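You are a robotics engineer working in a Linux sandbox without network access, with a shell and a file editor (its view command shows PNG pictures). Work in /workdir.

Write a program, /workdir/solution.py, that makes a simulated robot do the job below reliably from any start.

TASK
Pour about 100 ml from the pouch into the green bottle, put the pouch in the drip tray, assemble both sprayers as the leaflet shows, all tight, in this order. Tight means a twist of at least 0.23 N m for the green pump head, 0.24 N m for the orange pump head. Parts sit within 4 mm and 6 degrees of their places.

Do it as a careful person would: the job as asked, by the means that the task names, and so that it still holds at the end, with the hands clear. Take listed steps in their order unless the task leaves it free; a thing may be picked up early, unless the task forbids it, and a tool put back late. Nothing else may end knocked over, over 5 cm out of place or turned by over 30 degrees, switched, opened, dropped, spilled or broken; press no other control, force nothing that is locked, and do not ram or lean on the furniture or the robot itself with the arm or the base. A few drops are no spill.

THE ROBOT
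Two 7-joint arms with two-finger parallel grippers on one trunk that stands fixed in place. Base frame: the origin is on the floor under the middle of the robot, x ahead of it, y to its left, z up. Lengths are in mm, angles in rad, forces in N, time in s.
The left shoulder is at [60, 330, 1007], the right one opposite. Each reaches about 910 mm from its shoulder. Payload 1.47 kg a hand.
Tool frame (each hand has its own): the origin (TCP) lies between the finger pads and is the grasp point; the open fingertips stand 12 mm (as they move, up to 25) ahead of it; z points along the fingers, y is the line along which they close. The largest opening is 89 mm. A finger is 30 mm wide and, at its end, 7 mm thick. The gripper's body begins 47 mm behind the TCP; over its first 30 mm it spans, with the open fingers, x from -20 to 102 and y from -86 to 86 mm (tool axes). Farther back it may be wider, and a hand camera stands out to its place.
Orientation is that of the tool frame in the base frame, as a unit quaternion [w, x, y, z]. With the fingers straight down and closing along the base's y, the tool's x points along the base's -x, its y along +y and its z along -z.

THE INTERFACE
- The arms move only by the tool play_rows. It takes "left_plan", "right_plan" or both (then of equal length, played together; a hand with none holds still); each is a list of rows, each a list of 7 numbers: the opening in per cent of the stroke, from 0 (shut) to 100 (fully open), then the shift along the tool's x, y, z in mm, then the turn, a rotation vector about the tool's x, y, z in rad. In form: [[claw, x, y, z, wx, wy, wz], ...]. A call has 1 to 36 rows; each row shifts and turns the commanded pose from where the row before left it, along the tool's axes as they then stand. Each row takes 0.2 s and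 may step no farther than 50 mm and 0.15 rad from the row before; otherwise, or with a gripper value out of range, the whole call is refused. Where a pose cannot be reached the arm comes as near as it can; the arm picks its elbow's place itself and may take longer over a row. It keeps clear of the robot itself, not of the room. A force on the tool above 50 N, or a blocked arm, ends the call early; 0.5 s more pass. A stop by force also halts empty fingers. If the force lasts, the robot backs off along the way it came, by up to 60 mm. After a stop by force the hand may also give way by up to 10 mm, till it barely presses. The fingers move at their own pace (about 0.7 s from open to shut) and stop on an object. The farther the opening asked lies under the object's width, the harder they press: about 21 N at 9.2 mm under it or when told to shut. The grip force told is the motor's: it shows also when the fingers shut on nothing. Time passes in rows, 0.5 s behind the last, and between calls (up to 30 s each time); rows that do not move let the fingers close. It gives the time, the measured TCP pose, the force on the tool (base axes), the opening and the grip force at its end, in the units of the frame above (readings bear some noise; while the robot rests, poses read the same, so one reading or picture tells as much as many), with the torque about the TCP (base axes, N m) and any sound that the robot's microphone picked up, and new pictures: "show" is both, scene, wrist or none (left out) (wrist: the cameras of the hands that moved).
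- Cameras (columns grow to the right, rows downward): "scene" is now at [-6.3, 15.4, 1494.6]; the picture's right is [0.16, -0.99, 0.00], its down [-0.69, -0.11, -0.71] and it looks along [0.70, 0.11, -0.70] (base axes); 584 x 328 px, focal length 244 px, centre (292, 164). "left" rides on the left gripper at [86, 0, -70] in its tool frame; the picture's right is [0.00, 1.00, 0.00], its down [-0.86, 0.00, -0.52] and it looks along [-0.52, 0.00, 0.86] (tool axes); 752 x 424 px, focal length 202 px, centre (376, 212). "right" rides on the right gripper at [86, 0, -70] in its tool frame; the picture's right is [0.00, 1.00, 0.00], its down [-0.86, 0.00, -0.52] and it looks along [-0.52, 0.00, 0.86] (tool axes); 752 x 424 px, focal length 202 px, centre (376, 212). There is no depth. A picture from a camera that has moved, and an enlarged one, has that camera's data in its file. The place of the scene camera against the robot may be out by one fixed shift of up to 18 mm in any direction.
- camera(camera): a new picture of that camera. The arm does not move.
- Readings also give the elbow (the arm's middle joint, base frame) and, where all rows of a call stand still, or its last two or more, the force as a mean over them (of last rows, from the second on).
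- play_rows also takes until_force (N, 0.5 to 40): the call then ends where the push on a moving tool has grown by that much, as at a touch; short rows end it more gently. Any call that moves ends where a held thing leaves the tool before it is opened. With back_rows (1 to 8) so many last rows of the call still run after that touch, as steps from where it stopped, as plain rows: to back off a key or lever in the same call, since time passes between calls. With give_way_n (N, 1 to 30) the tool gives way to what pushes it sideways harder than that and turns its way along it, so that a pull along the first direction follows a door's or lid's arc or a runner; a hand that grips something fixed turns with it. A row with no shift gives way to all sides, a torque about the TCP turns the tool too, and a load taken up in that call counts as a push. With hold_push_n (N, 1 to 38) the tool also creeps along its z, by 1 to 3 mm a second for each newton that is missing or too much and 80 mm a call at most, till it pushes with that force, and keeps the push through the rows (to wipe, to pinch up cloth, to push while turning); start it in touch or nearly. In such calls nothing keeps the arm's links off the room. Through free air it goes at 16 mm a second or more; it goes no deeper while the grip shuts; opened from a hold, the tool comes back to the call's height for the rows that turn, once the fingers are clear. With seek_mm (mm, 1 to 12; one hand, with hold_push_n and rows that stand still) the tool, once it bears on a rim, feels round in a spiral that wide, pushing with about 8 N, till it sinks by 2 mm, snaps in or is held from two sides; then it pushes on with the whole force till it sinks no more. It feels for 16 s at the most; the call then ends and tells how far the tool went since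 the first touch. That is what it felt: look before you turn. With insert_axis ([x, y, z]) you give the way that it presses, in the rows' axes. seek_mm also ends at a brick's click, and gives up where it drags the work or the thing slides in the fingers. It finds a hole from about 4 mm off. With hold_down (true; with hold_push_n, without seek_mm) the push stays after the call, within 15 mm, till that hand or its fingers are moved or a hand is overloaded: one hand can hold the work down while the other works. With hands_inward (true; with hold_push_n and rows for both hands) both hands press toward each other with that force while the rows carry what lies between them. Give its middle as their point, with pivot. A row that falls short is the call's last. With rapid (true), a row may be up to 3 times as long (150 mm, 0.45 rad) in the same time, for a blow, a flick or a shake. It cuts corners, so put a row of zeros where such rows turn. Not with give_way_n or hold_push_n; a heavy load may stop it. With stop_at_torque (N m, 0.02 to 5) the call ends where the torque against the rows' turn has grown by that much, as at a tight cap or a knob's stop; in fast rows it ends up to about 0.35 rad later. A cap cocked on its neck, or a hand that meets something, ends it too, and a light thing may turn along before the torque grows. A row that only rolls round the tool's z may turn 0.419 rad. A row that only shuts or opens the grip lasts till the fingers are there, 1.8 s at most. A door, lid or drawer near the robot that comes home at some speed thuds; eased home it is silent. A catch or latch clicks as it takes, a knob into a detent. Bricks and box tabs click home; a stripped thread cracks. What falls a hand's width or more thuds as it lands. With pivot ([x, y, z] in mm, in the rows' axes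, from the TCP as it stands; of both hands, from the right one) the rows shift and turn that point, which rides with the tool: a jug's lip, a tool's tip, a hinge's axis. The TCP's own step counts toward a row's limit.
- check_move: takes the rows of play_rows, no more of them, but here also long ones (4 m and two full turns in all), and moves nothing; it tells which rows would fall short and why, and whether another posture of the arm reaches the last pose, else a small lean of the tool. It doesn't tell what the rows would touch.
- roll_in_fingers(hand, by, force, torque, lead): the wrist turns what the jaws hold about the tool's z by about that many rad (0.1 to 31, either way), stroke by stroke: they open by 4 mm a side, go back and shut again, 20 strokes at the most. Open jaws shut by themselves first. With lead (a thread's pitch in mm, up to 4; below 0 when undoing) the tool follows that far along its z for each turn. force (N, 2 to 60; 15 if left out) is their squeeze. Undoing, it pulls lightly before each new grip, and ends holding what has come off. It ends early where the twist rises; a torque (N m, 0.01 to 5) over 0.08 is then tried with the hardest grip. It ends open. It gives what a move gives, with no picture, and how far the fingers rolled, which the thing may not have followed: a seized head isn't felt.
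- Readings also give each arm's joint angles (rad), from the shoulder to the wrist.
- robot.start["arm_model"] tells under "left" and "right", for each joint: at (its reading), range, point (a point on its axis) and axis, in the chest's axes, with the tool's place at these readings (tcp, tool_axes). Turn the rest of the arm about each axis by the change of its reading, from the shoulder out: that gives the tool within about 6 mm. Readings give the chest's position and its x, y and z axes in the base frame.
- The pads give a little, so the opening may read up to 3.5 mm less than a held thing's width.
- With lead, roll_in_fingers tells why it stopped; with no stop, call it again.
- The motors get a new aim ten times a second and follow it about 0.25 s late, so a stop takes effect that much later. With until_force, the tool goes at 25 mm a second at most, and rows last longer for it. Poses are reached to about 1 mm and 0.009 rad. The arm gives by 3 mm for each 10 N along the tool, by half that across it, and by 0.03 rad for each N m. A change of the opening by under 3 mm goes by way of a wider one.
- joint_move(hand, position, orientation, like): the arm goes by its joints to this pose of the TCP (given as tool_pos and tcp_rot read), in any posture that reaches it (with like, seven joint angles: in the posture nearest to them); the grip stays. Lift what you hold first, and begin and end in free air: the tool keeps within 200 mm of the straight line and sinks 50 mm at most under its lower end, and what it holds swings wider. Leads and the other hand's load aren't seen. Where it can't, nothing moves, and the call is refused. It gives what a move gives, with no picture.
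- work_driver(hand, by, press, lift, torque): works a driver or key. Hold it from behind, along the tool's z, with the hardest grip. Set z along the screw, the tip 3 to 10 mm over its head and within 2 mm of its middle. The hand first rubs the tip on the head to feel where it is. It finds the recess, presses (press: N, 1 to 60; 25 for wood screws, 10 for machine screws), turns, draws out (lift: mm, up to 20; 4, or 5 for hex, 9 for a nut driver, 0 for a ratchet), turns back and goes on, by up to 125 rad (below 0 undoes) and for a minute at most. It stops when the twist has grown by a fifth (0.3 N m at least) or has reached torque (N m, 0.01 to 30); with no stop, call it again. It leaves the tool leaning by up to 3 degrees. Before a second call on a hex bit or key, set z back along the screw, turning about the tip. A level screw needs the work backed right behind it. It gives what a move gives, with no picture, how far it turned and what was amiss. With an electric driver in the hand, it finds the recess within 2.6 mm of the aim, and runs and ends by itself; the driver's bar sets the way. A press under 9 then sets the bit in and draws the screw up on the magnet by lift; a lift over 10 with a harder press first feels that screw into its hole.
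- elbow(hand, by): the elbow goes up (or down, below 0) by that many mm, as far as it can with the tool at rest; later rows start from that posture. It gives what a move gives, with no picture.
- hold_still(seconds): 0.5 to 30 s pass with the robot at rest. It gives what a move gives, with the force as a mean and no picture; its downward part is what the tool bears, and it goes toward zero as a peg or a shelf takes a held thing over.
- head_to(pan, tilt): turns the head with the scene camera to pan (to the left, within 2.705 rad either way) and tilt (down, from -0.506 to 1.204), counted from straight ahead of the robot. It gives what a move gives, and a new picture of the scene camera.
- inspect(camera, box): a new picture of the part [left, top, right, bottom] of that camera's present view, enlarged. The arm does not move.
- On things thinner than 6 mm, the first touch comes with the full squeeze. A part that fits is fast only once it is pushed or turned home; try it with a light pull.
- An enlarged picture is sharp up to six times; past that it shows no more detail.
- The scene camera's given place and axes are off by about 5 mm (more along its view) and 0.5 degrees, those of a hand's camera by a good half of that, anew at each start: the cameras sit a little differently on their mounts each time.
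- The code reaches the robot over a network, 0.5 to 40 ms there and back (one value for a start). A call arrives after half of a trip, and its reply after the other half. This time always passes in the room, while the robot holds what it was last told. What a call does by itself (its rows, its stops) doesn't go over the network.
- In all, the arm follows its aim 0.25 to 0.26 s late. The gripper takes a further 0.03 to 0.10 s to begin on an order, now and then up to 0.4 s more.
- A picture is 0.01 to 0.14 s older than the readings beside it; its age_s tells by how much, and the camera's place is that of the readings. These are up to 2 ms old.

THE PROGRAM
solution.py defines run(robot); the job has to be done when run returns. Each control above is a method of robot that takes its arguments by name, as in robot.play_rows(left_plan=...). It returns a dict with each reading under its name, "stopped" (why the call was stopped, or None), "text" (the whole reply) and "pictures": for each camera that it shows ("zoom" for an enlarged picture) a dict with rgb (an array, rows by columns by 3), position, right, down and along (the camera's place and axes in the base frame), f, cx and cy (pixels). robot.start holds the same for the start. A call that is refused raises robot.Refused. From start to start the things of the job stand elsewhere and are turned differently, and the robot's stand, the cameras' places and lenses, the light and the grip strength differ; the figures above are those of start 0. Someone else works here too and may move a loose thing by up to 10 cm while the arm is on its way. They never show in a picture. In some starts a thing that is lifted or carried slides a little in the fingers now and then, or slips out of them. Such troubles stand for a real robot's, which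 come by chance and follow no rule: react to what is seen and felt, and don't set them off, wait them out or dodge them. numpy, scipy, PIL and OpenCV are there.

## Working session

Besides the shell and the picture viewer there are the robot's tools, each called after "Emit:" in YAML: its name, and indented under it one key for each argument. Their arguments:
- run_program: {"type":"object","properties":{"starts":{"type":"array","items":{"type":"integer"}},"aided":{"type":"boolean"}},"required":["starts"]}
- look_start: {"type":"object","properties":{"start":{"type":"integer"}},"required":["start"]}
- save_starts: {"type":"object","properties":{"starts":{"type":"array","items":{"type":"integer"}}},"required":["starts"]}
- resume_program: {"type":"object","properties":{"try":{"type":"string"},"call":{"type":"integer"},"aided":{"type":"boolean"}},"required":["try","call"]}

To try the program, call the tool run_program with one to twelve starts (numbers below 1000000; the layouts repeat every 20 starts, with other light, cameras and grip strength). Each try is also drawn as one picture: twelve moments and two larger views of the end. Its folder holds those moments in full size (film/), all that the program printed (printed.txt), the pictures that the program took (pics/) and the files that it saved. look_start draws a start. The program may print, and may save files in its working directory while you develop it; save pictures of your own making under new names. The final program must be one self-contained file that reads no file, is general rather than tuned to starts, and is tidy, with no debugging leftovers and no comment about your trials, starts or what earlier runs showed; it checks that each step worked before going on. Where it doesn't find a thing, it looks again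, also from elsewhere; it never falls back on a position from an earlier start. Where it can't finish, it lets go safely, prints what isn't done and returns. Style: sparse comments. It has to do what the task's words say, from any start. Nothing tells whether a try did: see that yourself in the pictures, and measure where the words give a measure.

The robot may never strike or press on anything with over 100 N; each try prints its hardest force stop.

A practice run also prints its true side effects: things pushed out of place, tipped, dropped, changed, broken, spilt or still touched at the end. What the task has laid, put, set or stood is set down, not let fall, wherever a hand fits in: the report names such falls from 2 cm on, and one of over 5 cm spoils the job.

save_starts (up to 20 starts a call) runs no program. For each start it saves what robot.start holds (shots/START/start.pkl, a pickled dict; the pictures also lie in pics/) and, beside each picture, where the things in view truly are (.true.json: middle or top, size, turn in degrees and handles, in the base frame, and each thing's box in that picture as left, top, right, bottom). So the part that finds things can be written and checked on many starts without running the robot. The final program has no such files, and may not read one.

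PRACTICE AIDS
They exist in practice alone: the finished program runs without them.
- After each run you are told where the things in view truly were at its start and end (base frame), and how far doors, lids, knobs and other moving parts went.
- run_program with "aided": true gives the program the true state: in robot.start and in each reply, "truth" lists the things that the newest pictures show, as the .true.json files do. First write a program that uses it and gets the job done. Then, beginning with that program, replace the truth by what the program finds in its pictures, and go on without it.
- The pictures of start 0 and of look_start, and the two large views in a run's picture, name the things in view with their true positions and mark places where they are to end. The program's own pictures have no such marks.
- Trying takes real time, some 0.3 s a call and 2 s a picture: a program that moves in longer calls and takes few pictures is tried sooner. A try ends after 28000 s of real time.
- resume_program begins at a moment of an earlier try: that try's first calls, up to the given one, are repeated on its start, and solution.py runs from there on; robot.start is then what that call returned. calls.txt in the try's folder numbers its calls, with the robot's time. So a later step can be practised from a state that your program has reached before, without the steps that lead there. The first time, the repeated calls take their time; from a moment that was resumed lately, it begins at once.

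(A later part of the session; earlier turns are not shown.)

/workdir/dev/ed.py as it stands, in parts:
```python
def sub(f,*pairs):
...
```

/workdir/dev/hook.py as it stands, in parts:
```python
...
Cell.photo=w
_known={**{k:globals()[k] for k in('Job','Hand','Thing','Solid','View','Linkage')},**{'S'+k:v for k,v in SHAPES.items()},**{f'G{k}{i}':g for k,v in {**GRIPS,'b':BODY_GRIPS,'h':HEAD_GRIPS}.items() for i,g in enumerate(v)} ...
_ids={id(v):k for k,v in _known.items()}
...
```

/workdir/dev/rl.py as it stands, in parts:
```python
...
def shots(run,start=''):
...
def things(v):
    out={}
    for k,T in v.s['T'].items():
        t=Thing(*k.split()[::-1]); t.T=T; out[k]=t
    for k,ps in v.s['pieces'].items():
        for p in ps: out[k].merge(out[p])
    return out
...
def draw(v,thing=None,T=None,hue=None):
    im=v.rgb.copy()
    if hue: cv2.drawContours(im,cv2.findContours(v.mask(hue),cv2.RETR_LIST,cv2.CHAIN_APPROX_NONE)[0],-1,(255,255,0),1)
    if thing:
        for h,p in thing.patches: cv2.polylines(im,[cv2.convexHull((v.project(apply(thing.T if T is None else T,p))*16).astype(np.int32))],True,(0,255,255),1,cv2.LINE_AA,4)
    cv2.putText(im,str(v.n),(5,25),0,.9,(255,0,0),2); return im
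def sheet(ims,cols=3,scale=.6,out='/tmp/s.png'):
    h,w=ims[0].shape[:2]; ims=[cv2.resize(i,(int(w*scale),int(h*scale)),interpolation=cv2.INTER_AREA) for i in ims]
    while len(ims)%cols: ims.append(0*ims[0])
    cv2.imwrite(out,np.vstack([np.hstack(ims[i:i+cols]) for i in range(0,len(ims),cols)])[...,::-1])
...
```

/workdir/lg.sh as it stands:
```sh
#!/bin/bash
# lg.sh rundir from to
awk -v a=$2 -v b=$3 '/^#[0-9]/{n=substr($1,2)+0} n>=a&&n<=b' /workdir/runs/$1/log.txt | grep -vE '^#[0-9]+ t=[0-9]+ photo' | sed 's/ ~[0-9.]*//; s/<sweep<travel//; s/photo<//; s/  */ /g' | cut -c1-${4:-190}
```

```bash
cd /workdir; cat dev/src/60_cell.py
```

```text
# ---------------------------------------------------------------- looking

COLOURS = ("green", "orange")
STATIONS = np.array([  # x, y, bearing and dip of the left camera's looks; the right one mirrors them
    (680, 520, 45, 55), (680, 500, 0, 85), (620, 500, -40, 45), (680, 400, -60, 55), (680, 380, -20, 85),
    (680, 240, 0, 85), (680, 200, 0, 55), (680, 100, 0, 85), (680, -60, -80, 60), (620, -200, -20, 55)])
FOUND = 0.4
NUDGE = np.diag([1, 1, 1, 6000, 6000, 6000])


def viewpoints(point, distances, bearings, dips, roll=0.0):
    """Tool poses from which the hand's camera sees the point clear of the fingers."""
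    distance, way, dip = np.array(list(itertools.product(distances, rad(bearings), rad(dips)))).T
    sight = heading(way) * np.cos(dip)[:, None] - np.outer(np.sin(dip), Z)
    eye = pose(point - distance[:, None] * sight, axes(sight, heading(way - np.pi / 2)))
    return eye @ turn(roll * Z) @ turn(-0.38 * X) @ inv(LENS)


def layer(top):
    return block([460, -900, TABLE], [1000, 900, top])


class Cell:
    """The robot, and what it knows of the things on the table."""

    def __init__(self, robot):
        self.robot = robot
        self.hands = left, right = [Hand(self, name, robot.start) for name in ("left", "right")]
        left.other, right.other = right, left
        self.things = [Thing(kind) for kind in ("mat", "stand", "tray", "pouch", "holder")]
        self.mat, self.stand, self.tray, self.pouch, self.holder = self.things
        self.parts = {(kind, colour): Thing(kind, colour) for kind in (
            "tube", "bottle", "head", "hood", "trigger", "nozzle") for colour in COLOURS}
        self.things += self.parts.values()
        self.unseen, self.sounds, self.missed = [layer(1010)], "", []

    def call(self, control, **arguments):
        reply = getattr(self.robot, control)(**arguments)
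        self.sounds += " ".join(line for line in reply["text"].splitlines() if "heard" in line)
        for hand in self.hands:
            hand.read(reply)
        for hand in self.hands:
            if hand.load and hand.width < hand.grip.width / 3:
                lost, hand.load = hand.load, None
                raise Trouble(f"the {lost} slipped out of the fingers")
        return reply

    def wait(self, seconds=0.5):
        self.call("hold_still", seconds=seconds)

    def park(self):
        for hand in sorted(self.hands, key=lambda hand: -hand.T[2, 3]):
            hand.park()

    def carrier(self, thing):
        return next((hand for hand in self.hands if hand.load is thing), None)

    def loose(self):
        return [t for t in self.things if t.patches and not (t.parent or t.riders or self.carrier(t))]

    def screens(self, *but):
        but = [self.mat, self.tray, *(piece for thing in but for piece in thing.pieces)]
        return solids_of(thing for thing in self.things if thing not in but)

    def ground(self, point):
        return MAT if (np.abs(apply(inv(self.mat.T), point)[:2]) < [170, 440]).all() else TABLE

    def photo(self, hand, points=None, box=(0, 0, 1, 1)):
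        """A picture zoomed in on the points, or else on a box given in shares of the whole view."""
        self.wait()
        if not hand.grip and norm(hand.force) > 6:
            raise Trouble(f"the {hand.name} hand touches something")
        if points is not None:
            shares = hand.frame(hand.T, np.vstack([points + 25 * v for v in (X, Y, Z, -X, -Y, -Z)]))
            half = np.clip(np.ptp(shares, axis=0).max(), 1 / 6, 1) / 2
            middle = np.clip((shares.min(0) + shares.max(0)) / 2, half, 1 - half)
            box = np.append(middle - half, middle + half)
        box = (box * np.tile(hand.pixels, 2)).tolist()
        picture = self.robot.inspect(camera=hand.name, box=box)["pictures"]["zoom"]
        fingers = [solid.moved(hand.T) for solid in hand_solids(hand.width)[:4]]
        return View(picture, hand, fingers + hand.other.solids())

    def tour(self, scatter):
        views = []
        for hand in self.hands:
            if hand.load:
                continue
            for x, y, way, dip in STATIONS + scatter * CHANCE.normal(size=STATIONS.shape) * [50, 70, 20, 8]:
                eyes = viewpoints(np.array([x, y * hand.side, MAT]), (520, 480, 570),
                                  [way * hand.side], (dip, dip - 10, dip + 10))
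                costs, postures = hand.rate(eyes[:, None], Space(hand), hand.balls(), 2.0 * np.arange(len(eyes)))
                if np.isfinite(costs.min()):
                    hand.travel(postures[costs.argmin()])
                    views.append(self.photo(hand, box=(0.222, 0, 0.778, 0.556)))
            hand.park()
        return views

    def first_sight(self, views):
        calibrate(views, self.hands)
        bare = FLOOR_PLAN[28:115:5, 150:350:5].reshape(-1, 3) + MAT * Z
        for hand in self.hands:
            hand.grey = np.nanmedian(np.vstack([v.sample(v.rgb, bare) for v in views if v.hand is hand]), 0)
        T, quality = find_mat(views)
        if quality < 0.5:
            raise Trouble("the mat is not to be seen")
        self.mat.T = T

    def locate(self, thing, views, lost, least):
        screens = self.screens(*lost)
        free = (spot for spot in spots(thing, views) if all(s.distance(spot) > 6 for s in screens))
        best = least
        for count, spot in enumerate(itertools.islice(free, 20)):
            T, quality, _ = recognise(thing, spot, views, screens, self.ground(spot))
            if quality > best:
                thing.T, best = T, quality
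            if count >= 3 and best > 0.52:
                break
        if best > least:
            lost.remove(thing)

    def survey(self):
        """Look over the whole table, from ever new places, until all loose things are found."""
        self.park()
        self.unseen, views = [layer(1010)], []
        tubes = [self.parts["tube", colour] for colour in COLOURS]
        for attempt in range(4):
            views += self.tour(scatter=attempt > 0 or self.mat.T is not None)
            if self.mat.T is None:
                self.first_sight(views)
            lost = self.loose()
            for thing in self.loose():
                self.locate(thing, views, lost, FOUND + 0.04 - 0.05 * attempt)
                if thing in tubes and self.stand.T is None and not set(tubes) & set(lost):
                    a, b = (at(tube.T) * (X + Y) for tube in tubes)
                    self.stand.T = upright((a + b) / 2 + MAT * Z, bearing(b - a))
            if not self.tray.riders:
                self.tray.T, quality = find_tray(views, self.screens(*lost))
                lost += [self.tray] * (quality < 0.3)
            if not lost:
                self.unseen = []
                return
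        raise Trouble("could not find the " + ", the ".join(map(str, lost)))

    def clutter(self, eyes, thing, arm):
        """How badly, from each eye, the thing is hidden or runs together with others of its colour."""
        points = CHANCE.choice(apply(thing.T, thing.outline), 24)
        alike = solids_of(other for other in self.things if other not in thing.pieces
                          and thing.patches[0][0] in [hue for hue, _ in other.patches])
        return (12 * blocked(eyes, points, self.screens(thing) + arm).mean(1)
                + 5 * blocked(eyes, 3 * points - 2 * eyes, alike).any(1))

    def closeups(self, hand, *things):
        """Pictures of the things, each from a side that hasn't been seen yet."""
        points = np.vstack([apply(thing.T, thing.outline) for thing in things])
        centre = (points.min(0) + points.max(0)) / 2
        eyes = viewpoints(centre + np.ptp(points[:, 2]) / 6 * Z, (230, 310, 420, 560),
                          np.arange(-150, 151, 25), (12, 25, 38, 52, 70))
        places = at(eyes @ LENS)
        sides = unit(places - centre)
        bias = norm(places - centre) / 60 + 4 * np.abs(sides[:, 2] - 0.55)
        bias += 10 * (np.abs(hand.frame(eyes, points) - 0.5).max((1, 2)) > 0.47)
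        bias += sum(self.clutter(places[:, None], thing, hand.other.solids()) for thing in things)
        for _ in range(6):
            space = Space(hand)
            space.wide.append(layer(MAT + 45))
            best = hand.begin(eyes[:, None], space, hand.balls(), bias, enough=12, least=15)
            bias = bias + 16 * np.maximum(np.abs(sides @ sides[best] + 0.1) - 0.6, 0)
            yield self.photo(hand, points)

    def study(self, thing):
        """Find out exactly how a loose thing stands or lies."""
        spot = apply(thing.T, thing.patches[0][1].mean(0))
        hand = self.hands[int(spot[1] < 0)]
        hand.other.park()
        thing.views = []
        for view in self.closeups(hand, thing):
            thing.views.append(view)
            if len(thing.views) >= 3:
                T, quality, lead = recognise(thing, spot, thing.views, self.screens(thing), self.ground(spot))
                if quality < 0.15 or quality > FOUND and lead > 0.04:
                    break
        if quality < 0.3:
            raise Trouble(f"the {thing} is not where it was")
        thing.T = T

    def refine(self, thing, views, stiffness, slack=8):
        """Correct the thing's pose if the views show it about there, and tell whether they do."""
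        slacks = np.geomspace(slack, 3, 8)
        poses, quality = align(thing, thing.T[None], views, slacks, self.screens(thing), stiffness)
        if quality[0] > 0.25:
            thing.move(poses[0])
        return quality[0] > 0.25

    def restudy(self, hand, thing):
        """Measure again where a seated thing is."""
        thing.views = []
        for view in self.closeups(hand, thing):
            thing.views.append(view)
            if len(thing.views) >= 2 and self.refine(thing, thing.views, RESTING, 12):
                return
        raise Trouble(f"the {thing} is not where it was")

    def confirm(self, hand, thing):
        """Have a last look, just before a grasp, whether things are still in their places."""
        view = self.photo(hand)
        for other in self.loose():
            if self.missed.count(other) < 2 and is_gone(other, view, self.screens(other)):
                self.missed.append(other)
                raise Trouble(f"the {other} has been moved")
        closer = self.photo(hand, apply(thing.T, thing.outline))
        for view in itertools.islice(itertools.chain([closer], self.closeups(hand.other, thing)), 3):
            if align(thing, thing.T[None], [view], (4, 3), self.screens(thing), 5 * NUDGE)[1][0] > 0.3:
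                self.refine(thing, thing.views + [view], RESTING if lean(thing.T) < 0.02 else NUDGE, 4)
                return
        raise Trouble(f"the {thing} has been moved")

    def examine(self, hand, *others):
        """See with both cameras how the load sits in the fingers, and where its counterpart is."""
        thing, R = hand.load, np.kron(np.eye(2), hand.T[:3, :3])
        pinched = R @ (NUDGE * [1, 30, 1, 100, 1, 100]) @ R.T
        views = [self.photo(hand, apply(thing.T, thing.outline))]
        for view in self.closeups(hand.other, thing, *others):
            views.append(view)
            if len(views) >= 3 and self.refine(thing, views, NUDGE / 20 if thing is self.pouch else pinched, 24):
                hand.hold = inv(hand.T) @ thing.T
                if all(self.refine(other, views[1:], RESTING + NUDGE) for other in others):
                    return
        raise Trouble(f"the {thing} or its place is not to be seen")
```

```bash
cd /workdir; cat dev/src/70_grips.py
```

```text
# ---------------------------------------------------------------- handling

DOWN = np.diag([1.0, -1.0, -1.0])


class Grip:
    """The tool's pose in a thing's frame. Only a grip that `fits` leaves the thing free to be used."""

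    def __init__(self, T, width, bias=0.0, fits=False, spare=16, leeway=4, entry=None):
        self.T, self.width, self.bias, self.fits, self.leeway = T, width, bias, fits, leeway
        self.opening = min(width + spare, STROKE)
        self.entry = backed(T, 45) if entry is None else entry

    def strokes(self, poses, moves):
        """Key poses to go in on a thing at each of the poses and then to move it."""
        return legs(poses @ self.entry, *(move @ poses @ self.T for move in (np.eye(4), *moves)))


def pinch(point, width, yaw, tilt, bite, floor=-np.inf):
    """The tool pose whose fingertips, or their lower corners, reach just past a point."""
    R = rot(rad(yaw) * Z) @ rot(-rad(tilt) * Y) @ DOWN
    aside = np.clip(np.sin(rad(2 * tilt)) / 0.7, -1, 1) * max(15 - bite, 0)
    T = pose(point + aside * R[:, 0] - (tip(width) - bite) * R[:, 2], R)
    lowest = apply(T, [[-15, 0, tip(width)], [15, 0, tip(width)]])[:, 2].min()
    return shifted(T, max(floor - lowest, 0) * Z)


def pinches(point, width, yaws, tilts, bite, floor=-np.inf, **options):
    return [Grip(pinch(point, width, yaw, tilt, bite, floor), width, abs(tilt) / 60 + width / 30, **options)
            for yaw in yaws for tilt in sorted({*tilts, *np.negative(tilts)})]


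def pouch_grip(x, z, tilt, roll, width, bias, fits):
    T = pose([x, 0, z], rot(-rad(tilt) * Y) @ DOWN @ rot(rad(roll) * Z))
    return Grip(T, width, bias, fits, spare=50, leeway=9, entry=backed(T, 75))


def holder_grip(x, yaw, tilt):
    T = pinch([x, 0, 20], 22, yaw, tilt, 10)
    return Grip(T, 18, abs(tilt - 30) / 30, True, spare=22, entry=shifted(T, 50 * Z))


ACROSS, ALONG = (0, 180), (90, 270)
GRIPS = {
    "pouch": [pouch_grip(-30, 91, 85, 0, 43, 0, True), pouch_grip(-30, 110, 70, 180, 40, 0.3, True),
              pouch_grip(-38, 105, 55, 180, 36, 1, True), pouch_grip(-52, 110, 38, 180, 32, 4, True)]
    + [pouch_grip(x, z, tilt, roll, width, 2, False) for roll in (0, 180)
       for x, z, tilt, width in ((-10, 212, 0, 18), (-45, 205, 20, 15), (22, 200, -25, 18))],
    "holder": [holder_grip(x, yaw, tilt) for x in (-109, 109) for yaw in ALONG for tilt in (25, 35, 45)],
    "bottle": pinches([0, 0, 140], 33.6, [0], (0, 20, 40, 55), 8, 132, fits=True, spare=20),
    "tube": pinches([0, 0, 150], 13, [0], (0, 20, 35), 5, 145.5, fits=True),
    "head": pinches([0, 0, 44], 16, ACROSS, [0], 9, fits=True)
    + pinches([0, 0, 44], 16, ACROSS, (25, 50), 9, 26) + pinches([10, 0, 43], 64, ALONG, (0, 30, 62, 74), 5),
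    "trigger": pinches([-30, 0, 6], 19, [180], [0], 3, fits=True)
    + pinches([-21, 0, 6], 19, ACROSS, (0, 20, 40), 3) + pinches([0, 0, 6], 63, ALONG, (0, 25, 45, 135), 3),
    "nozzle": pinches([0, 0, 10], 18, [0], [0], 4, fits=True) + pinches([0, 0, 18], 18, [0], [90], 5, fits=True)
    + pinches([0, 0, 8], 18, [0], (20, 40), 4)
    + [Grip(pinch([x * side, 0, z], 18, 0, tilt * side, 15), 18, 2)
       for x, z, tilt in ((-9, -6, 135), (-14, 18, 45)) for side in (-1, 1)],
    "hood": pinches([0, 0, 14], 23, ACROSS, (0, 20), 4, fits=True)
    + pinches([0, 0, 13], 23, ACROSS, [40], 5) + pinches([0, 0, 9], 60, ALONG, (0, 25, 45, 135), 4),
}
BODY_GRIPS = [Grip(pinch([0, 0, 86], 52, 0, tilt, 12), 52, spare=28) for tilt in (84, -57)]
HOODED_GRIPS = pinches([-2, 0, 47], 23, ACROSS, [0], 6)
HEAD_GRIPS = [Grip(pinch([-6, 0, 44], 16, 180, tilt, 9, 26), 16, abs(tilt) / 40) for tilt in (0, -20, -40)]
NIPS = {  # a part's width, and points at which it can be pinched when it lies in an awkward place
    "head": (16, [(-16, 0, 44), (0, 0, 44), (18, 0, 44)]),
    "hood": (23, [(-22, 0, 12), (-15, 0, 17), (0, 0, 18), (15, 0, 18), (24, 0, 17)]),
    "trigger": (16, [(-26, 0, 6), (-17, 0, 6), (22, 0, 6)]),
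    "nozzle": (18, [(0, 0, 10)]),
}


def options(hands, grips):
    return list(itertools.product(hands, grips))


def lifting(thing):
    return [pose(Z * (152 if thing.kind == "tube" else 45))]


class Use:
    """Ways (rows of a thing's key poses) that would do a job, with a bias for each hand and way.

    `helper` may give the pose that the other hand has to take with each way.
    """

    def __init__(self, cell, thing, ways, bias=0.0, near=(), skip=(), any_grip=False, lets_go=True):
        self.ways, self.near, self.skip = ways, near, [thing, *skip]
        self.any_grip, self.lets_go, self.helper = any_grip, lets_go, None
        balls = thing.shape.balls
        room = clearance(apply(between(ways, 20, 0.3), balls[:, :3]), balls[:, 3],
                         FURNITURE + cell.screens(*near, *self.skip)).min(1)
        self.bias = {hand: bias + np.where(room > 3, 1 - room / ROOMY, np.inf) for hand in cell.hands}

    def task(self, hand, grip, held, alone):
        strokes, balls, bias = self.ways @ held, hand_balls(grip.opening), self.bias[hand]
        if self.helper is not None:
            room = clearance(apply(inv(self.helper) @ strokes[:, -1], balls[:, :3]), balls[:, 3], hand_solids(30))
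            bias = np.where((room > 3) & (strokes[:, -1, 2, 2] > -0.3), bias, np.inf)
        if self.lets_go:
            strokes = np.concatenate([strokes, strokes[:, -1:] @ inv(grip.T) @ grip.entry], 1)
        return strokes, Space(hand, self.near, self.skip, alone), balls, bias

    def costs(self, hand, grip):
        if not (grip.fits or self.any_grip):
            return np.full(len(self.ways), np.inf)
        return hand.rate(*self.task(hand, grip, grip.T, True), enough=3, least=4)[0]

    def begin(self, hand):
        """Carry the load to the start of the best way, and give that way."""
        hand.other.park()
        best = hand.begin(*self.task(hand, hand.grip, inv(hand.hold), False), least=0)
        hand.exit = hand.aim
        return self.ways[best]


def lowering(poses, height=45):
    return legs(shifted(poses, height * Z), shifted(poses, 6 * Z))


class Handler(Cell):
    """Picks things up and sets them down."""

    setbacks = 0

    def whim(self, count):
        """Some chance in the choices after a setback, so as not to try the same again."""
        return CHANCE.uniform(0, 2, count) * self.setbacks

    def reach(self, hand, grip, thing, poses, moves, near=(), alone=True):
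        """Cost of gripping the thing at each of the poses and moving it."""
        strokes = grip.strokes((poses[:, None] @ thing.shape.spins).reshape(-1, 4, 4), moves)
        bias = np.where(strokes[:, 1, 2, 2] < 0, grip.bias, np.inf)
        space = Space(hand, near, thing.family(), alone)
        costs = hand.rate(strokes, space, hand_balls(grip.opening), bias, enough=np.inf)[0]
        return costs.reshape(len(poses), -1).min(1)

    def holds(self, thing):
        """The cost of each hand and grip that can pick the thing up."""
        costs = {choice: self.reach(*choice, thing, thing.T[None], lifting(thing))[0]
                 for choice in options(self.hands, GRIPS[thing.kind])}
        return {choice: cost for choice, cost in costs.items() if np.isfinite(cost)}

    def nips(self, thing):
        """Likewise for the best grips that are off centre or askew."""
        if thing.kind not in NIPS:
            return {}
        width, points = NIPS[thing.kind]
        point, edge, yaw, roll, tilt = map(np.array, zip(*itertools.product(
            points, (-9, 0, 9), rad(range(0, 360, 15)), rad([-10, 0, 10]), rad(range(-70, 71, 10)))))
        T = (upright(point, yaw) @ turn(np.outer(roll, X)) @ turn(np.outer(tilt, Y))
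             @ pose(np.outer(edge, X) + (tip(width) - 4) * Z, DOWN))
        askew = np.abs(np.sin(yaw)) * (not thing.shape.is_round)
        bias = np.where(askew < 0.55, 4 * askew, np.inf) + 9 * np.abs(roll)
        bias += (np.abs(edge) + np.abs(point[:, 0])) / 25 + self.whim(len(T))
        strokes, found = Grip(T, width).strokes(thing.T, lifting(thing)), {}
        for hand in self.hands:
            costs = hand.rate(strokes, Space(hand, alone=True), hand_balls(width + 32), bias, 20, 2.5)[0]
            if np.isfinite(costs.min()):
                found[hand, Grip(T[costs.argmin()], width + 6, spare=26, leeway=13)] = costs.min()
        return found

    def seize(self, hand, grip, thing, moves=(), near=()):
        hand.jaws(grip.opening)
        poses = thing.T @ thing.shape.spins
        thing.T = poses[hand.begin(grip.strokes(poses, moves), Space(hand, near, thing.family()),
                                   hand.balls(), enough=np.inf, least=1)]
        if not thing.parent:
            self.confirm(hand, thing)
            hand.other.park()
        hand.clasp(thing, grip)

    def hold_on(self, choices, thing, moves=(), near=(), alone=False):
        """Grip a seated thing with the best of these hands and grips."""
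        costs = [self.reach(*choice, thing, thing.T[None], moves, near, alone)[0] for choice in choices]
        hand, grip = choices[np.argmin(costs)]
        if alone:
            hand.other.park()
        self.seize(hand, grip, thing, moves, near)
        return hand

    def pick(self, hand, grip, thing):
        if hand.load is not thing:
            hand.other.park()
            self.seize(hand, grip, thing, lifting(thing))
            hand.load, hand.origin, hand.exit = thing, thing.T, lifting(thing)[0] @ hand.aim
            hand.withdraw()

    def set_down(self, hand, use):
        thing = hand.load
        above, goal = use.begin(hand)
        goal = shifted(goal, -6 * Z)
        if thing.kind in ("pouch", "bottle"):
            with contextlib.suppress(Trouble):
                self.examine(hand)
            hand.other.park()
        hand.settle(above @ inv(hand.hold))
        if not hand.feel(at(goal) - at(above) - 12 * Z, 2.5, step=2.5) or thing.T[2, 3] > goal[2, 3] + 12:
            raise Trouble(f"the {thing} does not come to rest where it should")
        hand.load, thing.T = None, goal
        hand.let_go()

    def free_spots(self, thing, home, avoid=()):
        """Roomy places on the mat, those near home first."""
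        grid = apply(self.mat.T, np.mgrid[-130:131:15, -400:401:20, 14:15].reshape(3, -1).T)
        grid = grid[grid[:, 0] > grid[:, 0].min() + (25 if thing is self.pouch else -1)]
        room = np.min([solid.distance(grid) - (35 if solid.extent()[2] > 35 else 0)
                       for solid in [*self.screens(thing), *self.tray.solids(), *avoid]], 0)
        far = np.min([norm((grid - hand.link.shoulder)[:, :2]) for hand in self.hands], 0)
        score = np.minimum(room, 70) - norm(grid[:, :2] - home) / 5 - np.maximum(far - 660, 0)
        score[room < 25] = -np.inf
        while np.isfinite(score.max()):
            spot = grid[score.argmax()]
            score[norm(grid - spot) < 45] = -np.inf
            yield spot

    def standing(self, thing, places):
        """The use of standing the thing upright in one of the first of these places."""
        poses = [thing.resting(attitudes((0 * X, 12)), spot, MAT) for spot in itertools.islice(places, 8)]
        if not poses:
            raise Trouble(f"there is no room for the {thing}")
        return Use(self, thing, lowering(np.vstack(poses)), np.repeat(np.arange(len(poses)), 12), any_grip=True)

    def stepping_stone(self, thing, holds, worth):
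        """With which of the holds the thing should be set down, and how, to get a better one."""
        choices = list(dict.fromkeys([*holds, *options(self.hands, GRIPS[thing.kind])]))
        now, later = np.array([(holds.get(choice, np.inf), worth(choice)) for choice in choices]).T
        orientations = thing.shape.stances
        if thing.wet or thing.kind in ("bottle", "head"):
            orientations = orientations[orientations[:, 2, 2] > 0.9]
        plans = []
        for spot in itertools.islice(self.free_spots(thing, [590, 0]), 10):
            poses = thing.resting(orientations, spot, MAT)
            get, put = (np.array([self.reach(*choice, thing, shifted(poses, z * Z), lifting(thing))
                                  for choice in choices]) for z in (0, 6))
            get += 8 * (poses[:, 2, 2] < 0.9) + Use(self, thing, lowering(poses)).bias[self.hands[0]]
            onward = (get + later[:, None]).min(0)
            onward = np.minimum(onward, 15 + (get + (put + onward).min(1)[:, None]).min(0))
            total = now[:, None] + put + onward
            i, j = np.unravel_index(total.argmin(), total.shape)
            plans.append((total[i, j], i, poses[j]))
            if total[i, j] < 12 + 6 * len(plans):
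                break
        cost, i, T = min(plans, key=lambda plan: plan[0], default=(np.inf, 0, None))
        if np.isinf(cost):
            raise Trouble(f"no hand can get hold of the {thing}")
        return choices[i], Use(self, thing, lowering(T @ thing.shape.spins), any_grip=True)

    def take(self, thing, use, then=None):
        """Get the thing into a hand with a grip that suits the use, and if possible the next one."""
        @functools.cache
        def worth(choice):
            return use.costs(*choice).min() + (min(then.costs(*choice).min(), 7) if then else 0)

        for _ in range(4):
            hand = self.carrier(thing)
            if not hand:
                self.study(thing)
            holds = {(hand, hand.grip): 0} if hand else self.holds(thing) or self.nips(thing)
            costs = [cost + worth(choice) for choice, cost in holds.items()] + self.whim(len(holds))
            if np.isfinite(costs).any():
                hand, grip = list(holds)[costs.argmin()]
                self.pick(hand, grip, thing)
                return hand
            best = min(map(worth, options(self.hands, GRIPS[thing.kind])))
            if thing.kind == "tube" or not holds or np.isinf(best):
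                break
            (hand, grip), stone = self.stepping_stone(thing, holds, worth)
            self.pick(hand, grip, thing)
            self.set_down(hand, stone)
        raise Trouble(f"no hand can bring the {thing} to its place")

    def bring(self, thing, use):
        self.set_down(self.take(thing, use), use)

    def put_aside(self, thing, reserved):
        home = [600, np.copysign(270, thing.T[1, 3])]
        self.bring(thing, self.standing(thing, self.free_spots(thing, home, reserved)))

    def gather(self, reserved):
        """Fetch the parts that would be hard to get at once this space is filled."""
        for thing in self.loose():
            if thing.kind in NIPS:
                self.unseen = reserved
                stranded = not self.holds(thing)
                self.unseen = []
                if stranded and (self.holds(thing) or self.nips(thing)):
                    self.put_aside(thing, reserved)
```

```bash
cd /workdir; cat dev/src/80_job.py
```

```text
# ---------------------------------------------------------------- the job

LIP = np.array([61, 0, 231.0])
DOSE, ML_PER_MM, ML_PER_NEWTON = 100, 1.95, 102
DRY_TILT = 64  # degrees; nothing runs out of the pouch yet
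RUN_DOWN, LEAD, TIGHT = 5.6, 0.58, 0.42  # mm, mm per rad, N m

# A part goes along `way` to `T`, both in its parent's frame. It starts `standoff` mm before,
# meets the `rim` so many mm before if it is off by more than `play`, and `stops` this near if not.
Seat = collections.namedtuple("Seat", "T way standoff rim play stops")
SEATS = {
    "bottle": Seat(pose([75, 0, 8]), -Z, 50, 30, 1.8, 6),
    "tube": Seat(pose([0, 0, 9]), -Z, 156, 141, 2.0, 3.5),
    "head": Seat(pose([0, 0, 140.3]), -Z, 42, 13, 1.5, 4),
    "trigger": Seat(pose([24, 0, 21.5], axes(X, -Z)), -X, 65, 18, 1.5, 3),
    "nozzle": Seat(pose([34.3, 0, 43.5], axes(X, -Z)), -X, 55, 8, 2.0, 6),
    "hood": Seat(pose([-9, 0, 33]), -Z, 50, 21, 2.0, 5),
}
FEELERS = np.vstack([0 * X, heading(rad([0, 180, 120, 300, 60, 240])), 2 * heading(rad(np.arange(20, 380, 40)))])


def tipping(bottle, way, degrees):
    """Poses of the pouch as it tips toward a bearing, till its lip is just over the bottle's mouth."""
    tilt = rad(np.array(degrees, float))
    above = np.maximum(10 + 24 / np.tan(np.clip(tilt, 0.25, 1.57)), 230 * np.cos(tilt) - 82)
    before = 38 * np.cos(np.minimum(1.3 * tilt, 1.57)) ** 2
    lip = at(bottle) + np.outer(150 + above, Z) - np.outer(before, heading(way))
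    return pose(lip, rot(way * Z) @ rot(np.outer(tilt, Y))) @ pose(-LIP)


def filling(view, bottle):
    """How many ml the bottle holds, from how high its far wall shows blue. The label hides more than 100."""
    ahead = unit((at(bottle.T) - at(view.T)) * (X + Y))
    depths = np.arange(1, 52, 0.5)
    points = (at(bottle.T) + 20 * ahead + np.outer(np.arange(-14, 14, 0.5), np.cross(Z, ahead))
              + np.outer(depths + 2, Z)[:, None])
    wet = ndimage.median_filter((view.sample(view.mask("blue"), points) > 0).mean(1), 7) > 0.55
    return ML_PER_MM * depths[wet].max(initial=0)


def swivels(T, angle):
    return [about(at(T), share * angle * Z) for share in (0.25, 0.5, 0.75, 1)]


class Job(Handler):
    full_weight, tilt = None, DRY_TILT

    def watching(self, hand, T, alone):
        """Ways to bring the camera down to where it sees the level in a bottle at this pose edge on."""
        eyes = viewpoints(at(T) + 45 * Z, (200, 260, 340, 440), range(-180, 180, 10), (0, 4), np.pi)
        places, bottle = at(eyes @ LENS), self.parts["bottle", "green"]
        screens = self.screens(bottle, self.pouch) if alone else self.screens(bottle) + hand.other.solids()
        hidden = blocked(places[:, None], at(T) + rings((15, 30), (15, 50))[::4], screens).any(1)
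        bias = np.where(hidden, np.inf, norm(places - at(T)) / 200 + (places[:, 2] - T[2, 3] - 55) / 10)
        return eyes[:, None], Space(hand, skip=[bottle, self.pouch] * alone, alone=alone), hand_balls(STROKE), bias

    def pouring(self, T):
        ways = rad(np.arange(-180, 180, 15))
        tips = np.array([tipping(T, way, range(0, 100, 16)) for way in ways])
        use = Use(self, self.pouch, tips, self.whim(len(ways)), [self.parts["bottle", "green"]], lets_go=False)
        for hand in self.hands:
            eyes, *rest = self.watching(hand.other, T, True)
            apart = np.abs(wrap(bearing(at(T) - at(eyes @ LENS)) - ways)) > 1.1
            costs = hand.other.rate(eyes, *rest, enough=np.inf, least=12)[0]
            use.bias[hand] += np.where(apart, costs[:, None] / 4, np.inf).min(0)
        return use

    def can_pour(self, T):
        use = self.pouring(T)
        return any(use.costs(*choice).min() < 7 + self.setbacks for choice in options(self.hands, GRIPS["pouch"][:3]))

    def stowing(self):
        askew = np.tile([0, 10, -10, 20, -20, 28, -28], 2)
        poses = self.tray.T @ upright(4 * Z, rad(askew + np.repeat([0, 180], 7)))
        return Use(self, self.pouch, lowering(poses), np.abs(askew) / 12, [self.tray], any_grip=True)

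    def weigh(self, hand, seconds):
        self.wait(seconds)
        return -hand.force[2] * ML_PER_NEWTON

    def level(self, hand, bottle):
        return filling(self.photo(hand, apply(bottle.T, rings((26, 0), (26, 160)))), bottle)

    def trickle(self, hand, bottle, way):
        """Tip the pouch bit by bit until it runs, and back when the bottle has its dose."""
        def tip_to(*degrees):
            hand.go(*tipping(bottle.T, way, degrees) @ inv(hand.hold))

        levels, losses = [self.level(hand.other, bottle)] * 3, []
        try:
            tip_to(*np.arange(DRY_TILT, self.tilt, 1), self.tilt)
            while self.tilt < 98:
                levels.append(self.level(hand.other, bottle))
                losses.append(self.full_weight + hand.force[2] * ML_PER_NEWTON)
                flow = np.clip((levels[-1] - levels[-3]) / 2, 0, 10)
                if levels[-1] + 0.6 * flow > DOSE - 6 or sum(losses[-8:]) / 8 > DOSE + 10:
                    break
                if flow < 1.5:
                    self.tilt += 0.6
                    tip_to(self.tilt)
        finally:
            tip_to(*np.arange(self.tilt - 3, DRY_TILT, -3), DRY_TILT)
            self.tilt -= 3

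    def pour(self):
        bottle = self.parts["bottle", "green"]
        if not self.carrier(self.pouch):
            self.gather([block([-65, -40, 0], [65, 40, 255]).moved(self.tray.T)])
        if lean(bottle.T) > 0.1 or not self.can_pour(bottle.T):
            spots_ = (spot for spot in self.free_spots(bottle, [640, 60]) if self.can_pour(pose(spot)))
            self.bring(bottle, self.standing(bottle, itertools.islice(spots_, 4)))
        use = self.pouring(bottle.T)
        hand = self.take(self.pouch, use, self.stowing())
        way = bearing(use.begin(hand)[0, :3, 0])
        if not bottle.wet:
            self.full_weight = self.weigh(hand, 25)
        self.examine(hand, bottle)
        hand.other.park()
        hand.go(*tipping(bottle.T, way, range(0, DRY_TILT, 4)) @ inv(hand.hold))
        self.examine(hand, bottle)
        hand.settle(tipping(bottle.T, way, [DRY_TILT])[0] @ inv(hand.hold))
        hand.other.begin(*self.watching(hand.other, bottle.T, False), enough=20, least=10)
        bottle.wet = True
        for _ in range(4):
            seen = self.level(hand.other, bottle)
            weighed = self.full_weight - self.weigh(hand, 25) if self.tilt != DRY_TILT else 0
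            if seen > DOSE - 12 or weighed > DOSE - 6:
                break
            self.trickle(hand, bottle, way)
            self.wait(2)
        else:
            raise Trouble("too little has run into the bottle")
        print(f"Poured {seen:.0f} ml by the level and {weighed:.0f} ml by the weight.")
        hand.other.park()
        hand.go(*tipping(bottle.T, way, range(DRY_TILT, -1, -4)) @ inv(hand.hold))
        hand.exit = None

    def stow(self):
        self.bring(self.pouch, self.stowing())
        self.study(self.pouch)
        foot = apply(inv(self.tray.T) @ self.pouch.T, self.pouch.outline[self.pouch.outline[:, 2] < 1])
        if lean(self.pouch.T) > 0.1 or (np.abs(foot[:, :2]) > [92, 50]).any():
            raise Trouble("the pouch does not stand in the tray")
        self.pouch.seat_on(self.tray)

    def crowding(self, poses):
        """The loose things, and for each whether it is in the way of the holder at each pose."""
        things = [thing for thing in self.loose() if thing.kind not in ("holder", "tube")]
        crowds = []
        for thing in things:
            local = np.abs(apply(inv(poses) @ thing.T, thing.shape.balls[:, :3]))[..., :2]
            beside = norm(np.maximum(local - [120, 42], 0)) - thing.shape.balls[:, 3]
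            to_axis = norm(np.abs(apply(inv(poses), thing.middle()))[:, :2] - [75, 0])
            crowds.append((beside.min(1) < 22) | (to_axis < 100))
        return things, np.array(crowds)

    def site_holder(self):
        """Have the holder where both hands can work on both bottles, with room round it."""
        holder = self.holder
        sites = np.array([holder.T] + [upright([x, y, MAT], rad(yaw + askew)) for x, y, yaw, askew in
                                       itertools.product(range(575, 650, 15), range(-80, 61, 20), (-90, 90), (-15, 0, 15))])
        left, right = (norm((apply(sites, [[-75, 0, 0], [75, 0, 0]]) - hand.link.shoulder)[..., :2])
                       for hand in self.hands)
        corners = apply(inv(self.mat.T) @ sites, mirrored((-120, 42, 0), (120, 42, 0)))
        fixed = clearance(apply(sites, holder.shape.balls[:, :3]), 60, solids_of([self.stand, self.tray]))
        workable = ((np.minimum(left, right) < 640) & (np.maximum(left, right) < 730)).all(1)
        workable &= (corners[..., 0].min(1) > -168) & (fixed > 0)
        things, crowds = self.crowding(sites)
        cost = (2 * crowds.sum(0) + np.maximum(left, right).max(1) / 30 + norm(twist(holder.T, sites))
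                + 2 * (np.arange(len(sites)) > 0) + self.whim(len(sites)) + np.where(workable, 0, np.inf))
        best = cost.argmin()
        reserved = [solid.moved(sites[best]) for solid in (
            block([-135, -55, 0], [135, 55, 72]), block([-110, -35, 0], [110, 35, 205]))]
        for thing in sorted(itertools.compress(things, crowds[:, best]), key=lambda thing: -thing.middle()[2]):
            self.put_aside(thing, reserved)
        if best > 0:
            self.bring(holder, Use(self, holder, lowering(sites[[best]])))
        self.study(holder)
        if norm(at(holder.T) - at(sites[best])) > 20 or lean(holder.T) > 0.05:
            raise Trouble("the holder does not stand where it should")
        self.gather(reserved)

    def seat(self, part, parent):
        seat = SEATS[part.kind]
        if part.kind == "bottle" and part.colour == "green":
            return seat._replace(T=shifted(seat.T, -150 * X))
        return seat

    def ways_in(self, part, parent, poses):
        seat = self.seat(part, parent)
        ways = legs(shifted(seat.T, -seat.standoff * seat.way), seat.T)
        return (poses[:, None, None] @ ways @ part.shape.spins[:, None]).reshape(-1, 2, 4, 4)

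    def insert(self, hand, parent, planned):
        """Push the load to its seat. Where it bears on the rim, feel for the opening close by."""
        part, seat = hand.load, self.seat(hand.load, parent)
        goal = parent.T @ seat.T
        if part.shape.is_round or parent.shape.is_round:
            goal = pose(at(goal), axes(goal[:3, 2], planned[:3, 0]))
        way = parent.T[:3, :3] @ seat.way
        target, self.sounds = goal @ inv(hand.hold), ""
        for offset in seat.play * FEELERS @ goal[:3, :3].T:
            hand.settle(shifted(target, offset - (seat.rim + 6) * way), 0.5)
            hand.exit = shifted(hand.aim, (seat.rim + 6 - seat.standoff) * way)
            hand.feel((seat.rim + 11) * way, 3, step=2 + seat.rim / 50)
            if "snap" in self.sounds or (at(target) - at(hand.T)) @ way < seat.stops:
                return goal, way
            hand.go(shifted(hand.aim, -4 * way))
        raise Trouble(f"the {part} does not go in")

    def drop_in(self, part, parent):
        use = Use(self, part, self.ways_in(part, parent, parent.T[None]), near=[parent, self.holder])
        hand = self.take(part, use)
        planned = use.begin(hand)[-1]
        self.examine(hand, parent)
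        goal, _ = self.insert(hand, parent, planned)
        hand.load, part.T = None, goal
        part.seat_on(parent)
        hand.let_go()

    def fit_bottle(self, colour):
        if not self.parts["bottle", colour].parent:
            self.drop_in(self.parts["bottle", colour], self.holder)

    def fit_tube(self, colour):
        if not self.parts["tube", colour].parent:
            self.drop_in(self.parts["tube", colour], self.parts["bottle", colour])

    def twist_felt(self, hand):
        readings = []
        for _ in range(4):
            self.wait()
            readings.append((hand.torque[2] - hand.other.torque[2]) / 2)
        return np.mean(readings)

    def screw(self, hand, head, bottle):
        """Run the head down in half turns while the bottle can still slip, then tighten it by feel."""
        start, depth = hand.T, bottle.T[2, 3] + SEATS["head"].T[2, 3] - head.T[2, 3]

        def wound(stroke, angle, push):
            sunk = min(LEAD * (stroke * np.pi + angle), RUN_DOWN - np.clip(depth, 0, RUN_DOWN))
            return about(at(head.T), -angle * Z) @ shifted(start, -(sunk + push) * Z)

        hand.other.jaws(49)
        felt = [0] * 6
        for stroke in range(6):
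            if stroke == 3:
                hand.other.jaws(0)
            for angle in np.linspace(0, np.pi, 40)[1:] if stroke >= 3 else ():
                hand.go(wound(stroke, angle, 4), angle=0.03)
                felt.append(self.twist_felt(hand))
                if np.mean(felt[-3:]) > TIGHT or np.mean(felt[-2:]) > TIGHT + 0.1 or np.mean(felt[-6:]) > TIGHT - 0.07:
                    hand.go(wound(stroke, angle - 0.03, 0))
                    return
            if stroke < 3:
                hand.go(*(wound(stroke, angle, 5) for angle in np.linspace(0, np.pi, 5)), angle=0.14)
            hand.go(wound(stroke, np.pi, 0))
            hand.jaws(hand.grip.opening)
            hand.go(*(wound(stroke, angle, -28) for angle in np.linspace(np.pi, 0, 3)), wound(stroke + 1, 0, 0),
                    step=15, angle=0.145)
            hand.jaws(0)
        raise Trouble(f"the {head} does not get tight")

    def fit_head(self, colour):
        head, bottle, tube = (self.parts[kind, colour] for kind in ("head", "bottle", "tube"))
        near = [bottle, tube, self.holder]
        if head.parent:
            hand = self.hold_on(options(self.hands, GRIPS["head"][:2]), head, swivels(head.T, -3.2), near, True)
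            self.hold_on(options([hand.other], BODY_GRIPS), bottle, near=near)
        else:
            ways = self.ways_in(head, bottle, bottle.T @ attitudes((0 * X, 24)))
            ways = np.concatenate([ways] + [move @ ways[:, 1:] for move in swivels(bottle.T, -3.2)], 1)
            use = Use(self, head, ways, self.whim(len(ways)), near)
            for hand in self.hands:
                use.bias[hand] += min(self.reach(hand.other, grip, bottle, bottle.T[None], (), near)[0]
                                      for grip in BODY_GRIPS)
            hand = self.take(head, use)
            planned = use.begin(hand)[0]
            self.examine(hand, bottle)
            self.hold_on(options([hand.other], BODY_GRIPS), bottle, near=near)
            self.insert(hand, bottle, planned)
            hand.load = None
            head.seat_on(bottle)
        self.screw(hand, head, bottle)
        yaw = bearing((hand.T @ hand.hold)[:3, 0])
        head.T = upright([*at(hand.T @ hand.hold)[:2], MAT + 8 + SEATS["head"].T[2, 3] - RUN_DOWN], yaw)
        hand.let_go()
        hand.other.let_go()
        hand.other.park()

    def swivel(self, head, yaw):
        """Turn a sprayer in the holder so that it points this way."""
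        for _ in range(5):
            hand = self.hands[int(head.T[1, 3] < 0)]
            hand.other.park()
            self.restudy(hand, head)
            angle = wrap(yaw - bearing(head.T[:3, 0]))
            if abs(angle) < 0.05:
                return
            grips = HOODED_GRIPS if self.parts["hood", head.colour].parent else GRIPS["head"][:2]
            moves = swivels(head.T, angle if abs(angle) < 2.2 else angle / 2)
            hand = self.hold_on(options(self.hands, grips), head, moves, head.parent.family(), True)
            hand.go(*(move @ hand.aim for move in moves), angle=0.1)
            head.parent.move(moves[-1] @ head.parent.T)
            hand.let_go()
        raise Trouble(f"the {head} does not turn")

    def press_home(self, hand, goal, way):
        """Push till the part snaps in. If that isn't heard, try it with a light pull."""
        for _ in range(7):
            if "snap" in self.sounds or -hand.force @ way > 14:
                break
            hand.play(shifted(hand.aim, 2 * way))
        if "snap" not in self.sounds:
            hand.play(shifted(goal, -5 * way) @ inv(hand.hold))
            self.wait(6)
            if hand.force @ way < (2.5 if hand.other.grip else 0.4):
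                raise Trouble(f"the {hand.load} has not snapped in")
        hand.play(shifted(hand.aim, way * ((at(goal @ inv(hand.hold)) - at(hand.aim)) @ way)))

    def snapping(self, part, head, poses):
        """The use of fitting a part to the head at any of its poses."""
        use = Use(self, part, self.ways_in(part, head, poses), near=head.parent.family(), skip=head.family())
        for hand in self.hands if part.kind != "hood" else ():
            use.helper = np.repeat(poses, len(part.shape.spins), 0) @ HEAD_GRIPS[0].T
            steadying = [self.reach(hand.other, grip, head, poses, (), head.parent.family()) for grip in HEAD_GRIPS]
            bias = np.min(steadying, 0) + 2 * (np.arange(len(poses)) > 0) + self.whim(len(poses))
            use.bias[hand] += np.repeat(bias, len(part.shape.spins))
        return use

    def present(self, head, part):
        """Turn the head toward the hand that will bring the part."""
        yaws = bearing(head.T[:3, 0]) + rad(np.arange(0, 360, 15))
        use = self.snapping(part, head, upright(at(head.T), yaws))
        costs = [use.costs(*choice) + min(self.reach(*choice, part, part.T[None], lifting(part))[0], 10)
                 for choice in options(self.hands, GRIPS[part.kind])]
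        self.swivel(head, yaws[np.min(costs, 0).argmin() // len(part.shape.spins)])

    def snap_on(self, kind, colour):
        part, head = self.parts[kind, colour], self.parts["head", colour]
        if part.parent:
            return
        if not self.carrier(part):
            self.present(head, part)
        use = self.snapping(part, head, head.T[None])
        hand = self.take(part, use)
        planned = use.begin(hand)[-1]
        self.examine(hand, head)
        if kind != "hood":
            self.hold_on(options([hand.other], HEAD_GRIPS), head, near=head.parent.family())
        goal, way = self.insert(hand, head, planned)
        self.press_home(hand, goal, way)
        hand.load, part.T = None, goal
        head.merge(part)
        hand.let_go()
        hand.other.withdraw()

    def line_up(self):
        for colour in COLOURS:
            self.swivel(self.parts["head", colour], bearing(self.holder.T[:3, 0]))
        self.park()

    def free_hands(self, keep):
        """Back out of close quarters, and set down what is held unless it is of a kind to keep."""
        for hand in sorted(self.hands, key=lambda hand: not hand.load):
            with contextlib.suppress(Trouble):
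                hand.withdraw()
        for hand in self.hands:
            thing = hand.load
            if thing and thing.kind not in keep:
                with contextlib.suppress(Trouble):
                    hand.other.park()
                    if thing.kind == "tube":
                        self.set_down(hand, Use(self, thing, lowering(hand.origin[None], 156), near=[self.stand]))
                    else:
                        self.set_down(hand, self.standing(thing, self.free_spots(thing, at(hand.origin)[:2])))

    def attempt(self, step, *arguments):
        """Do a step. After a setback, clear the hands, look round again and start the step over."""
        for self.setbacks in range(6):
            try:
                if self.setbacks:
                    self.free_hands(keep=SHAPES if self.setbacks % 2 else ["tube"])
                if (self.setbacks or self.unseen) and not any(hand.load for hand in self.hands):
                    self.survey()
                step(*arguments)
                return True
            except (Trouble, self.robot.Refused) as trouble:
                print(f"Setback: {trouble}.")
        return False

    def steps(self):
        yield "pour into the green bottle", self.pour
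        yield "put the pouch in the drip tray", self.stow
        yield "set out the holder", self.site_holder
        for kind, step in (("bottle", self.fit_bottle), ("tube", self.fit_tube), ("head", self.fit_head)):
            for colour in COLOURS:
                yield f"fit the {colour} sprayer's {kind}", step, colour
        for colour in COLOURS:
            for kind in ("trigger", "nozzle", "hood"):
                yield f"fit the {colour} {kind}", self.snap_on, kind, colour
        yield "line up the sprayers", self.line_up


def run(robot):
    job = Job(robot)
    steps = list(job.steps())
    while steps and job.attempt(*steps[0][1:]):
        print(f"Done: {steps.pop(0)[0]}.")
    if steps:
        with contextlib.suppress(Trouble, robot.Refused):
            job.free_hands(keep=())
            job.park()
        print(f"Not done: {', '.join(name for name, *_ in steps)}.")
```

```bash
cd /workdir/dev; cat ed.py; python3 - <<'E'
from ed import sub
sub('hook.py',"'View','Linkage')","'View','Linkage','Grip')")
E
cd ..; ./lg.sh 047_start3 535 600 170
```

```text
def sub(f,*pairs):
    import glob
    p=glob.glob(f'/workdir/dev/src/{f}*.py')[0] if f[0].isdigit() else '/workdir/dev/'+f
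    s=open(p).read()
    for a,b in zip(pairs[::2],pairs[1::2]):
        assert s.count(a)==1,(s.count(a),a)
        s=s.replace(a,b)
    open(p,'w').write(s)
#535 t=742 run<run<<module> L [561.0 135.9 864.3] F[-0.08 0.1 0.06] Tz-0.02 w53.3 R [583.4 -96.0 957.9] F[0.19 0.09 -0.01] Tz0.02 w53.9 
## STEP 5 fit_tube green at call 535
#536 t=746 jump L [433.8 534.7 1158.4] F[-0.1 0.6 -0.3] Tz-0.01 w53.3 
#537 t=747 jump R [584.4 -161.3 979.4] F[-0.7 0.4 -0.4] Tz0.01 w53.9 
#538 t=749 jump R [613.4 -170.8 953.5] F[-0.1 -0.1 0.8] Tz0.02 w53.9 
#540 pic right closeups<study
#541 t=753 jump<sweep<sweep R [504.9 -285.4 851.9] F[-0.1 0.7 0.0] Tz-0.02 w53.9 
#542 t=756 jump<sweep<sweep R [613.3 -417.1 954.3] F[0.1 0.1 0.2] Tz0.01 w53.9 
#544 pic right closeups<study
#545 t=759 jump R [640.3 -384.5 1034.1] F[-0.5 0.0 -0.2] Tz-0.02 w53.9 
#547 pic right closeups<study
 rec green tube [ 717. -293. 770.] lean 0 q 0.75 lead 0.75
== study green tube err [-0.4 -0.1 -0. 0. 0. ] tilt 0 age 0
#548 t=761 jump L [433.8 534.4 1158.6] F[0.0 -0.5 0.1] Tz0.01 w53.3 
#549 t=762 jaws<seize<pick R [640.3 -384.5 1034.5] F[-0.04 -0.07 0.08] Tz0.04 w28.5 
#550 t=764 jump R [704.2 -298.8 986.3] F[-0.9 -1.2 -0.1] Tz0.0 w28.5 
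#552 pic right confirm<seize
#554 pic right confirm<seize
 fit green tube 1 q [0.65] moved [-0.4 0.3 0. ] [ 0. 0. -0.]
 fit green tube 4 q [0.72] moved [-0.1 0.1 -0. ] [-0. 0. 0.1]
== confirm green tube err [-0.5 -0. -0. 0. 0. ] tilt 0 age 0
#555 t=767 jump L [433.7 534.4 1158.6] F[0.4 -0.6 0.5] Tz0.02 w53.3 
#556 t=768 settle<clasp<seize R [704.3 -298.4 986.6] F[0.3 0.4 -0.4] Tz0.0 w28.5 
#557 t=770 feel<clasp<seize R [718.0 -292.8 943.8] F[0.6 1.0 0.9] Tz-0.02 w28.5 
#558 t=771 jaws<clasp<seize R [718.2 -292.9 944.1] F[-0.2 0.11 -0.05] Tz-0.01 w12.8 
#559 t=774 withdraw<pick<take R [716.9 -292.2 1095.8] F[0.6 0.0 -0.5] Tz0.03 w12.8 
#560 t=775 jump L [433.8 534.4 1158.6] F[0.9 -0.4 0.5] Tz0.03 w53.3 
#561 t=776 jump R [697.5 -213.7 1142.0] F[0.3 -0.2 0.5] Tz0.03 w12.8 
#562 t=778 jump R [625.0 49.6 1094.6] F[0.1 1.0 0.1] Tz-0.01 w12.8 
#564 pic right examine<drop_in
#565 t=782 jump L [664.7 283.0 1016.9] F[0.3 -0.5 -1.1] Tz0.01 w53.3 
#567 pic left closeups<examine
#568 t=786 jump L [449.7 233.0 1002.5] F[-0.4 -0.7 -0.7] Tz0.03 w53.3 
#569 t=788 jump L [474.4 49.3 1058.1] F[-0.7 -0.2 -0.2] Tz0.02 w53.3 
#571 pic left closeups<examine
 fit green tube 3 q [0.07] moved [-0.3 -0.2 0.2] [-0. 0. -0.]
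#572 t=792 jump<sweep<sweep L [469.8 211.9 861.4] F[-0.6 0.4 -1.2] Tz0.0 w53.3 
#573 t=795 jump<sweep<sweep L [562.0 279.2 963.3] F[0.4 0.2 -0.1] Tz-0.03 w53.3 
#575 pic left closeups<examine
 fit green tube 4 q [0.05] moved [-0.3 -0.3 0.2] [-0. 0. -0.]
#576 t=798 jump L [379.7 217.5 881.1] F[0.1 0.6 -0.4] Tz0.0 w53.3 
#577 t=801 jump<sweep<sweep L [369.2 289.9 956.5] F[-0.4 0.2 0.2] Tz-0.03 w53.3 
#578 t=804 jump<sweep<sweep L [386.4 48.8 1016.8] F[0.1 0.8 0.0] Tz0.05 w53.3 
#580 pic left closeups<examine
 fit green tube 5 q [0.04] moved [-0.3 -0.3 0.2] [-0. 0. -0.]
#581 t=807 jump<sweep<sweep L [418.6 267.0 1061.8] F[0.4 0.9 0.2] Tz0.01 w53.3 
#582 t=810 jump<sweep<sweep L [477.9 198.4 1066.8] F[-1.1 0.3 0.8] Tz0.0 w53.3 
#583 t=812 jump L [665.1 283.0 1017.6] F[-1.2 -0.2 -0.4] Tz-0.02 w53.3 
#585 pic left closeups<examine
 fit green tube 6 q [0.03] moved [-0.3 -0.3 0.2] [-0. 0. -0.]
#586 t=816 jump L [450.1 231.5 1002.8] F[0.5 0.4 -0.1] Tz-0.02 w53.3 
#587 t=818 jump L [474.6 48.7 1058.5] F[-0.3 0.8 0.4] Tz0.01 w53.3 
#589 pic left closeups<examine
 fit green tube 7 q [0.03] moved [-0.2 -0.2 0.2] [-0. 0. -0.]
## Setback: the green tube or its place is not to be seen. cpu 48 wall 1595
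## ['attempt:1994', 'fit_tube:1835', 'drop_in:1823', 'examine:1315']
#590 t=821 withdraw<free_hands<attempt R [624.4 50.4 1095.9] F[0.27 -0.01 -0.2] Tz0.04 w12.8 
#591 t=823 jump L [433.6 534.7 1158.8] F[0.1 -0.5 -0.3] Tz0.02 w53.3 
#592 t=824 jump R [624.5 50.4 1095.8] F[0.9 0.2 -0.8] Tz0.02 w12.8 
#594 pic right examine<drop_in
#595 t=828 jump L [664.4 282.8 1017.4] F[0.7 0.0 -0.6] Tz0.02 w53.3 
#597 pic left closeups<examine
#598 t=832 jump L [495.5 192.5 1000.0] F[0.6 -0.3 -0.2] Tz0.01 w53.3 
#599 t=835 jump L [399.3 49.6 1070.1] F[0.4 -0.5 -0.5] Tz0.02 w53.3 
```

```bash
cd /workdir/dev; cat > /tmp/a.py <<'E'
from rl import *
V=shots(47,3)
ims=[]
for n in (564,567,571,575,580,585):
    v=V[n]; W=things(v); ims.append(draw(v,W['green tube'],hue='white'))
sheet(ims,2,.9)
E
PYTHONPATH=. python3 /tmp/a.py
```

```text
Traceback (most recent call last):
  File "/tmp/a.py", line 1, in <module>
    from rl import *
  File "/workdir/dev/rl.py", line 4, in <module>
    exec(compile(src,'/tmp/src_all.py','exec'))
    ~~~~^^^^^^^^^^^^^^^^^^^^^^^^^^^^^^^^^^^^^^^
  File "/tmp/src_all.py", line 10, in <module>
    import cv2
ModuleNotFoundError: No module named 'cv2'
```

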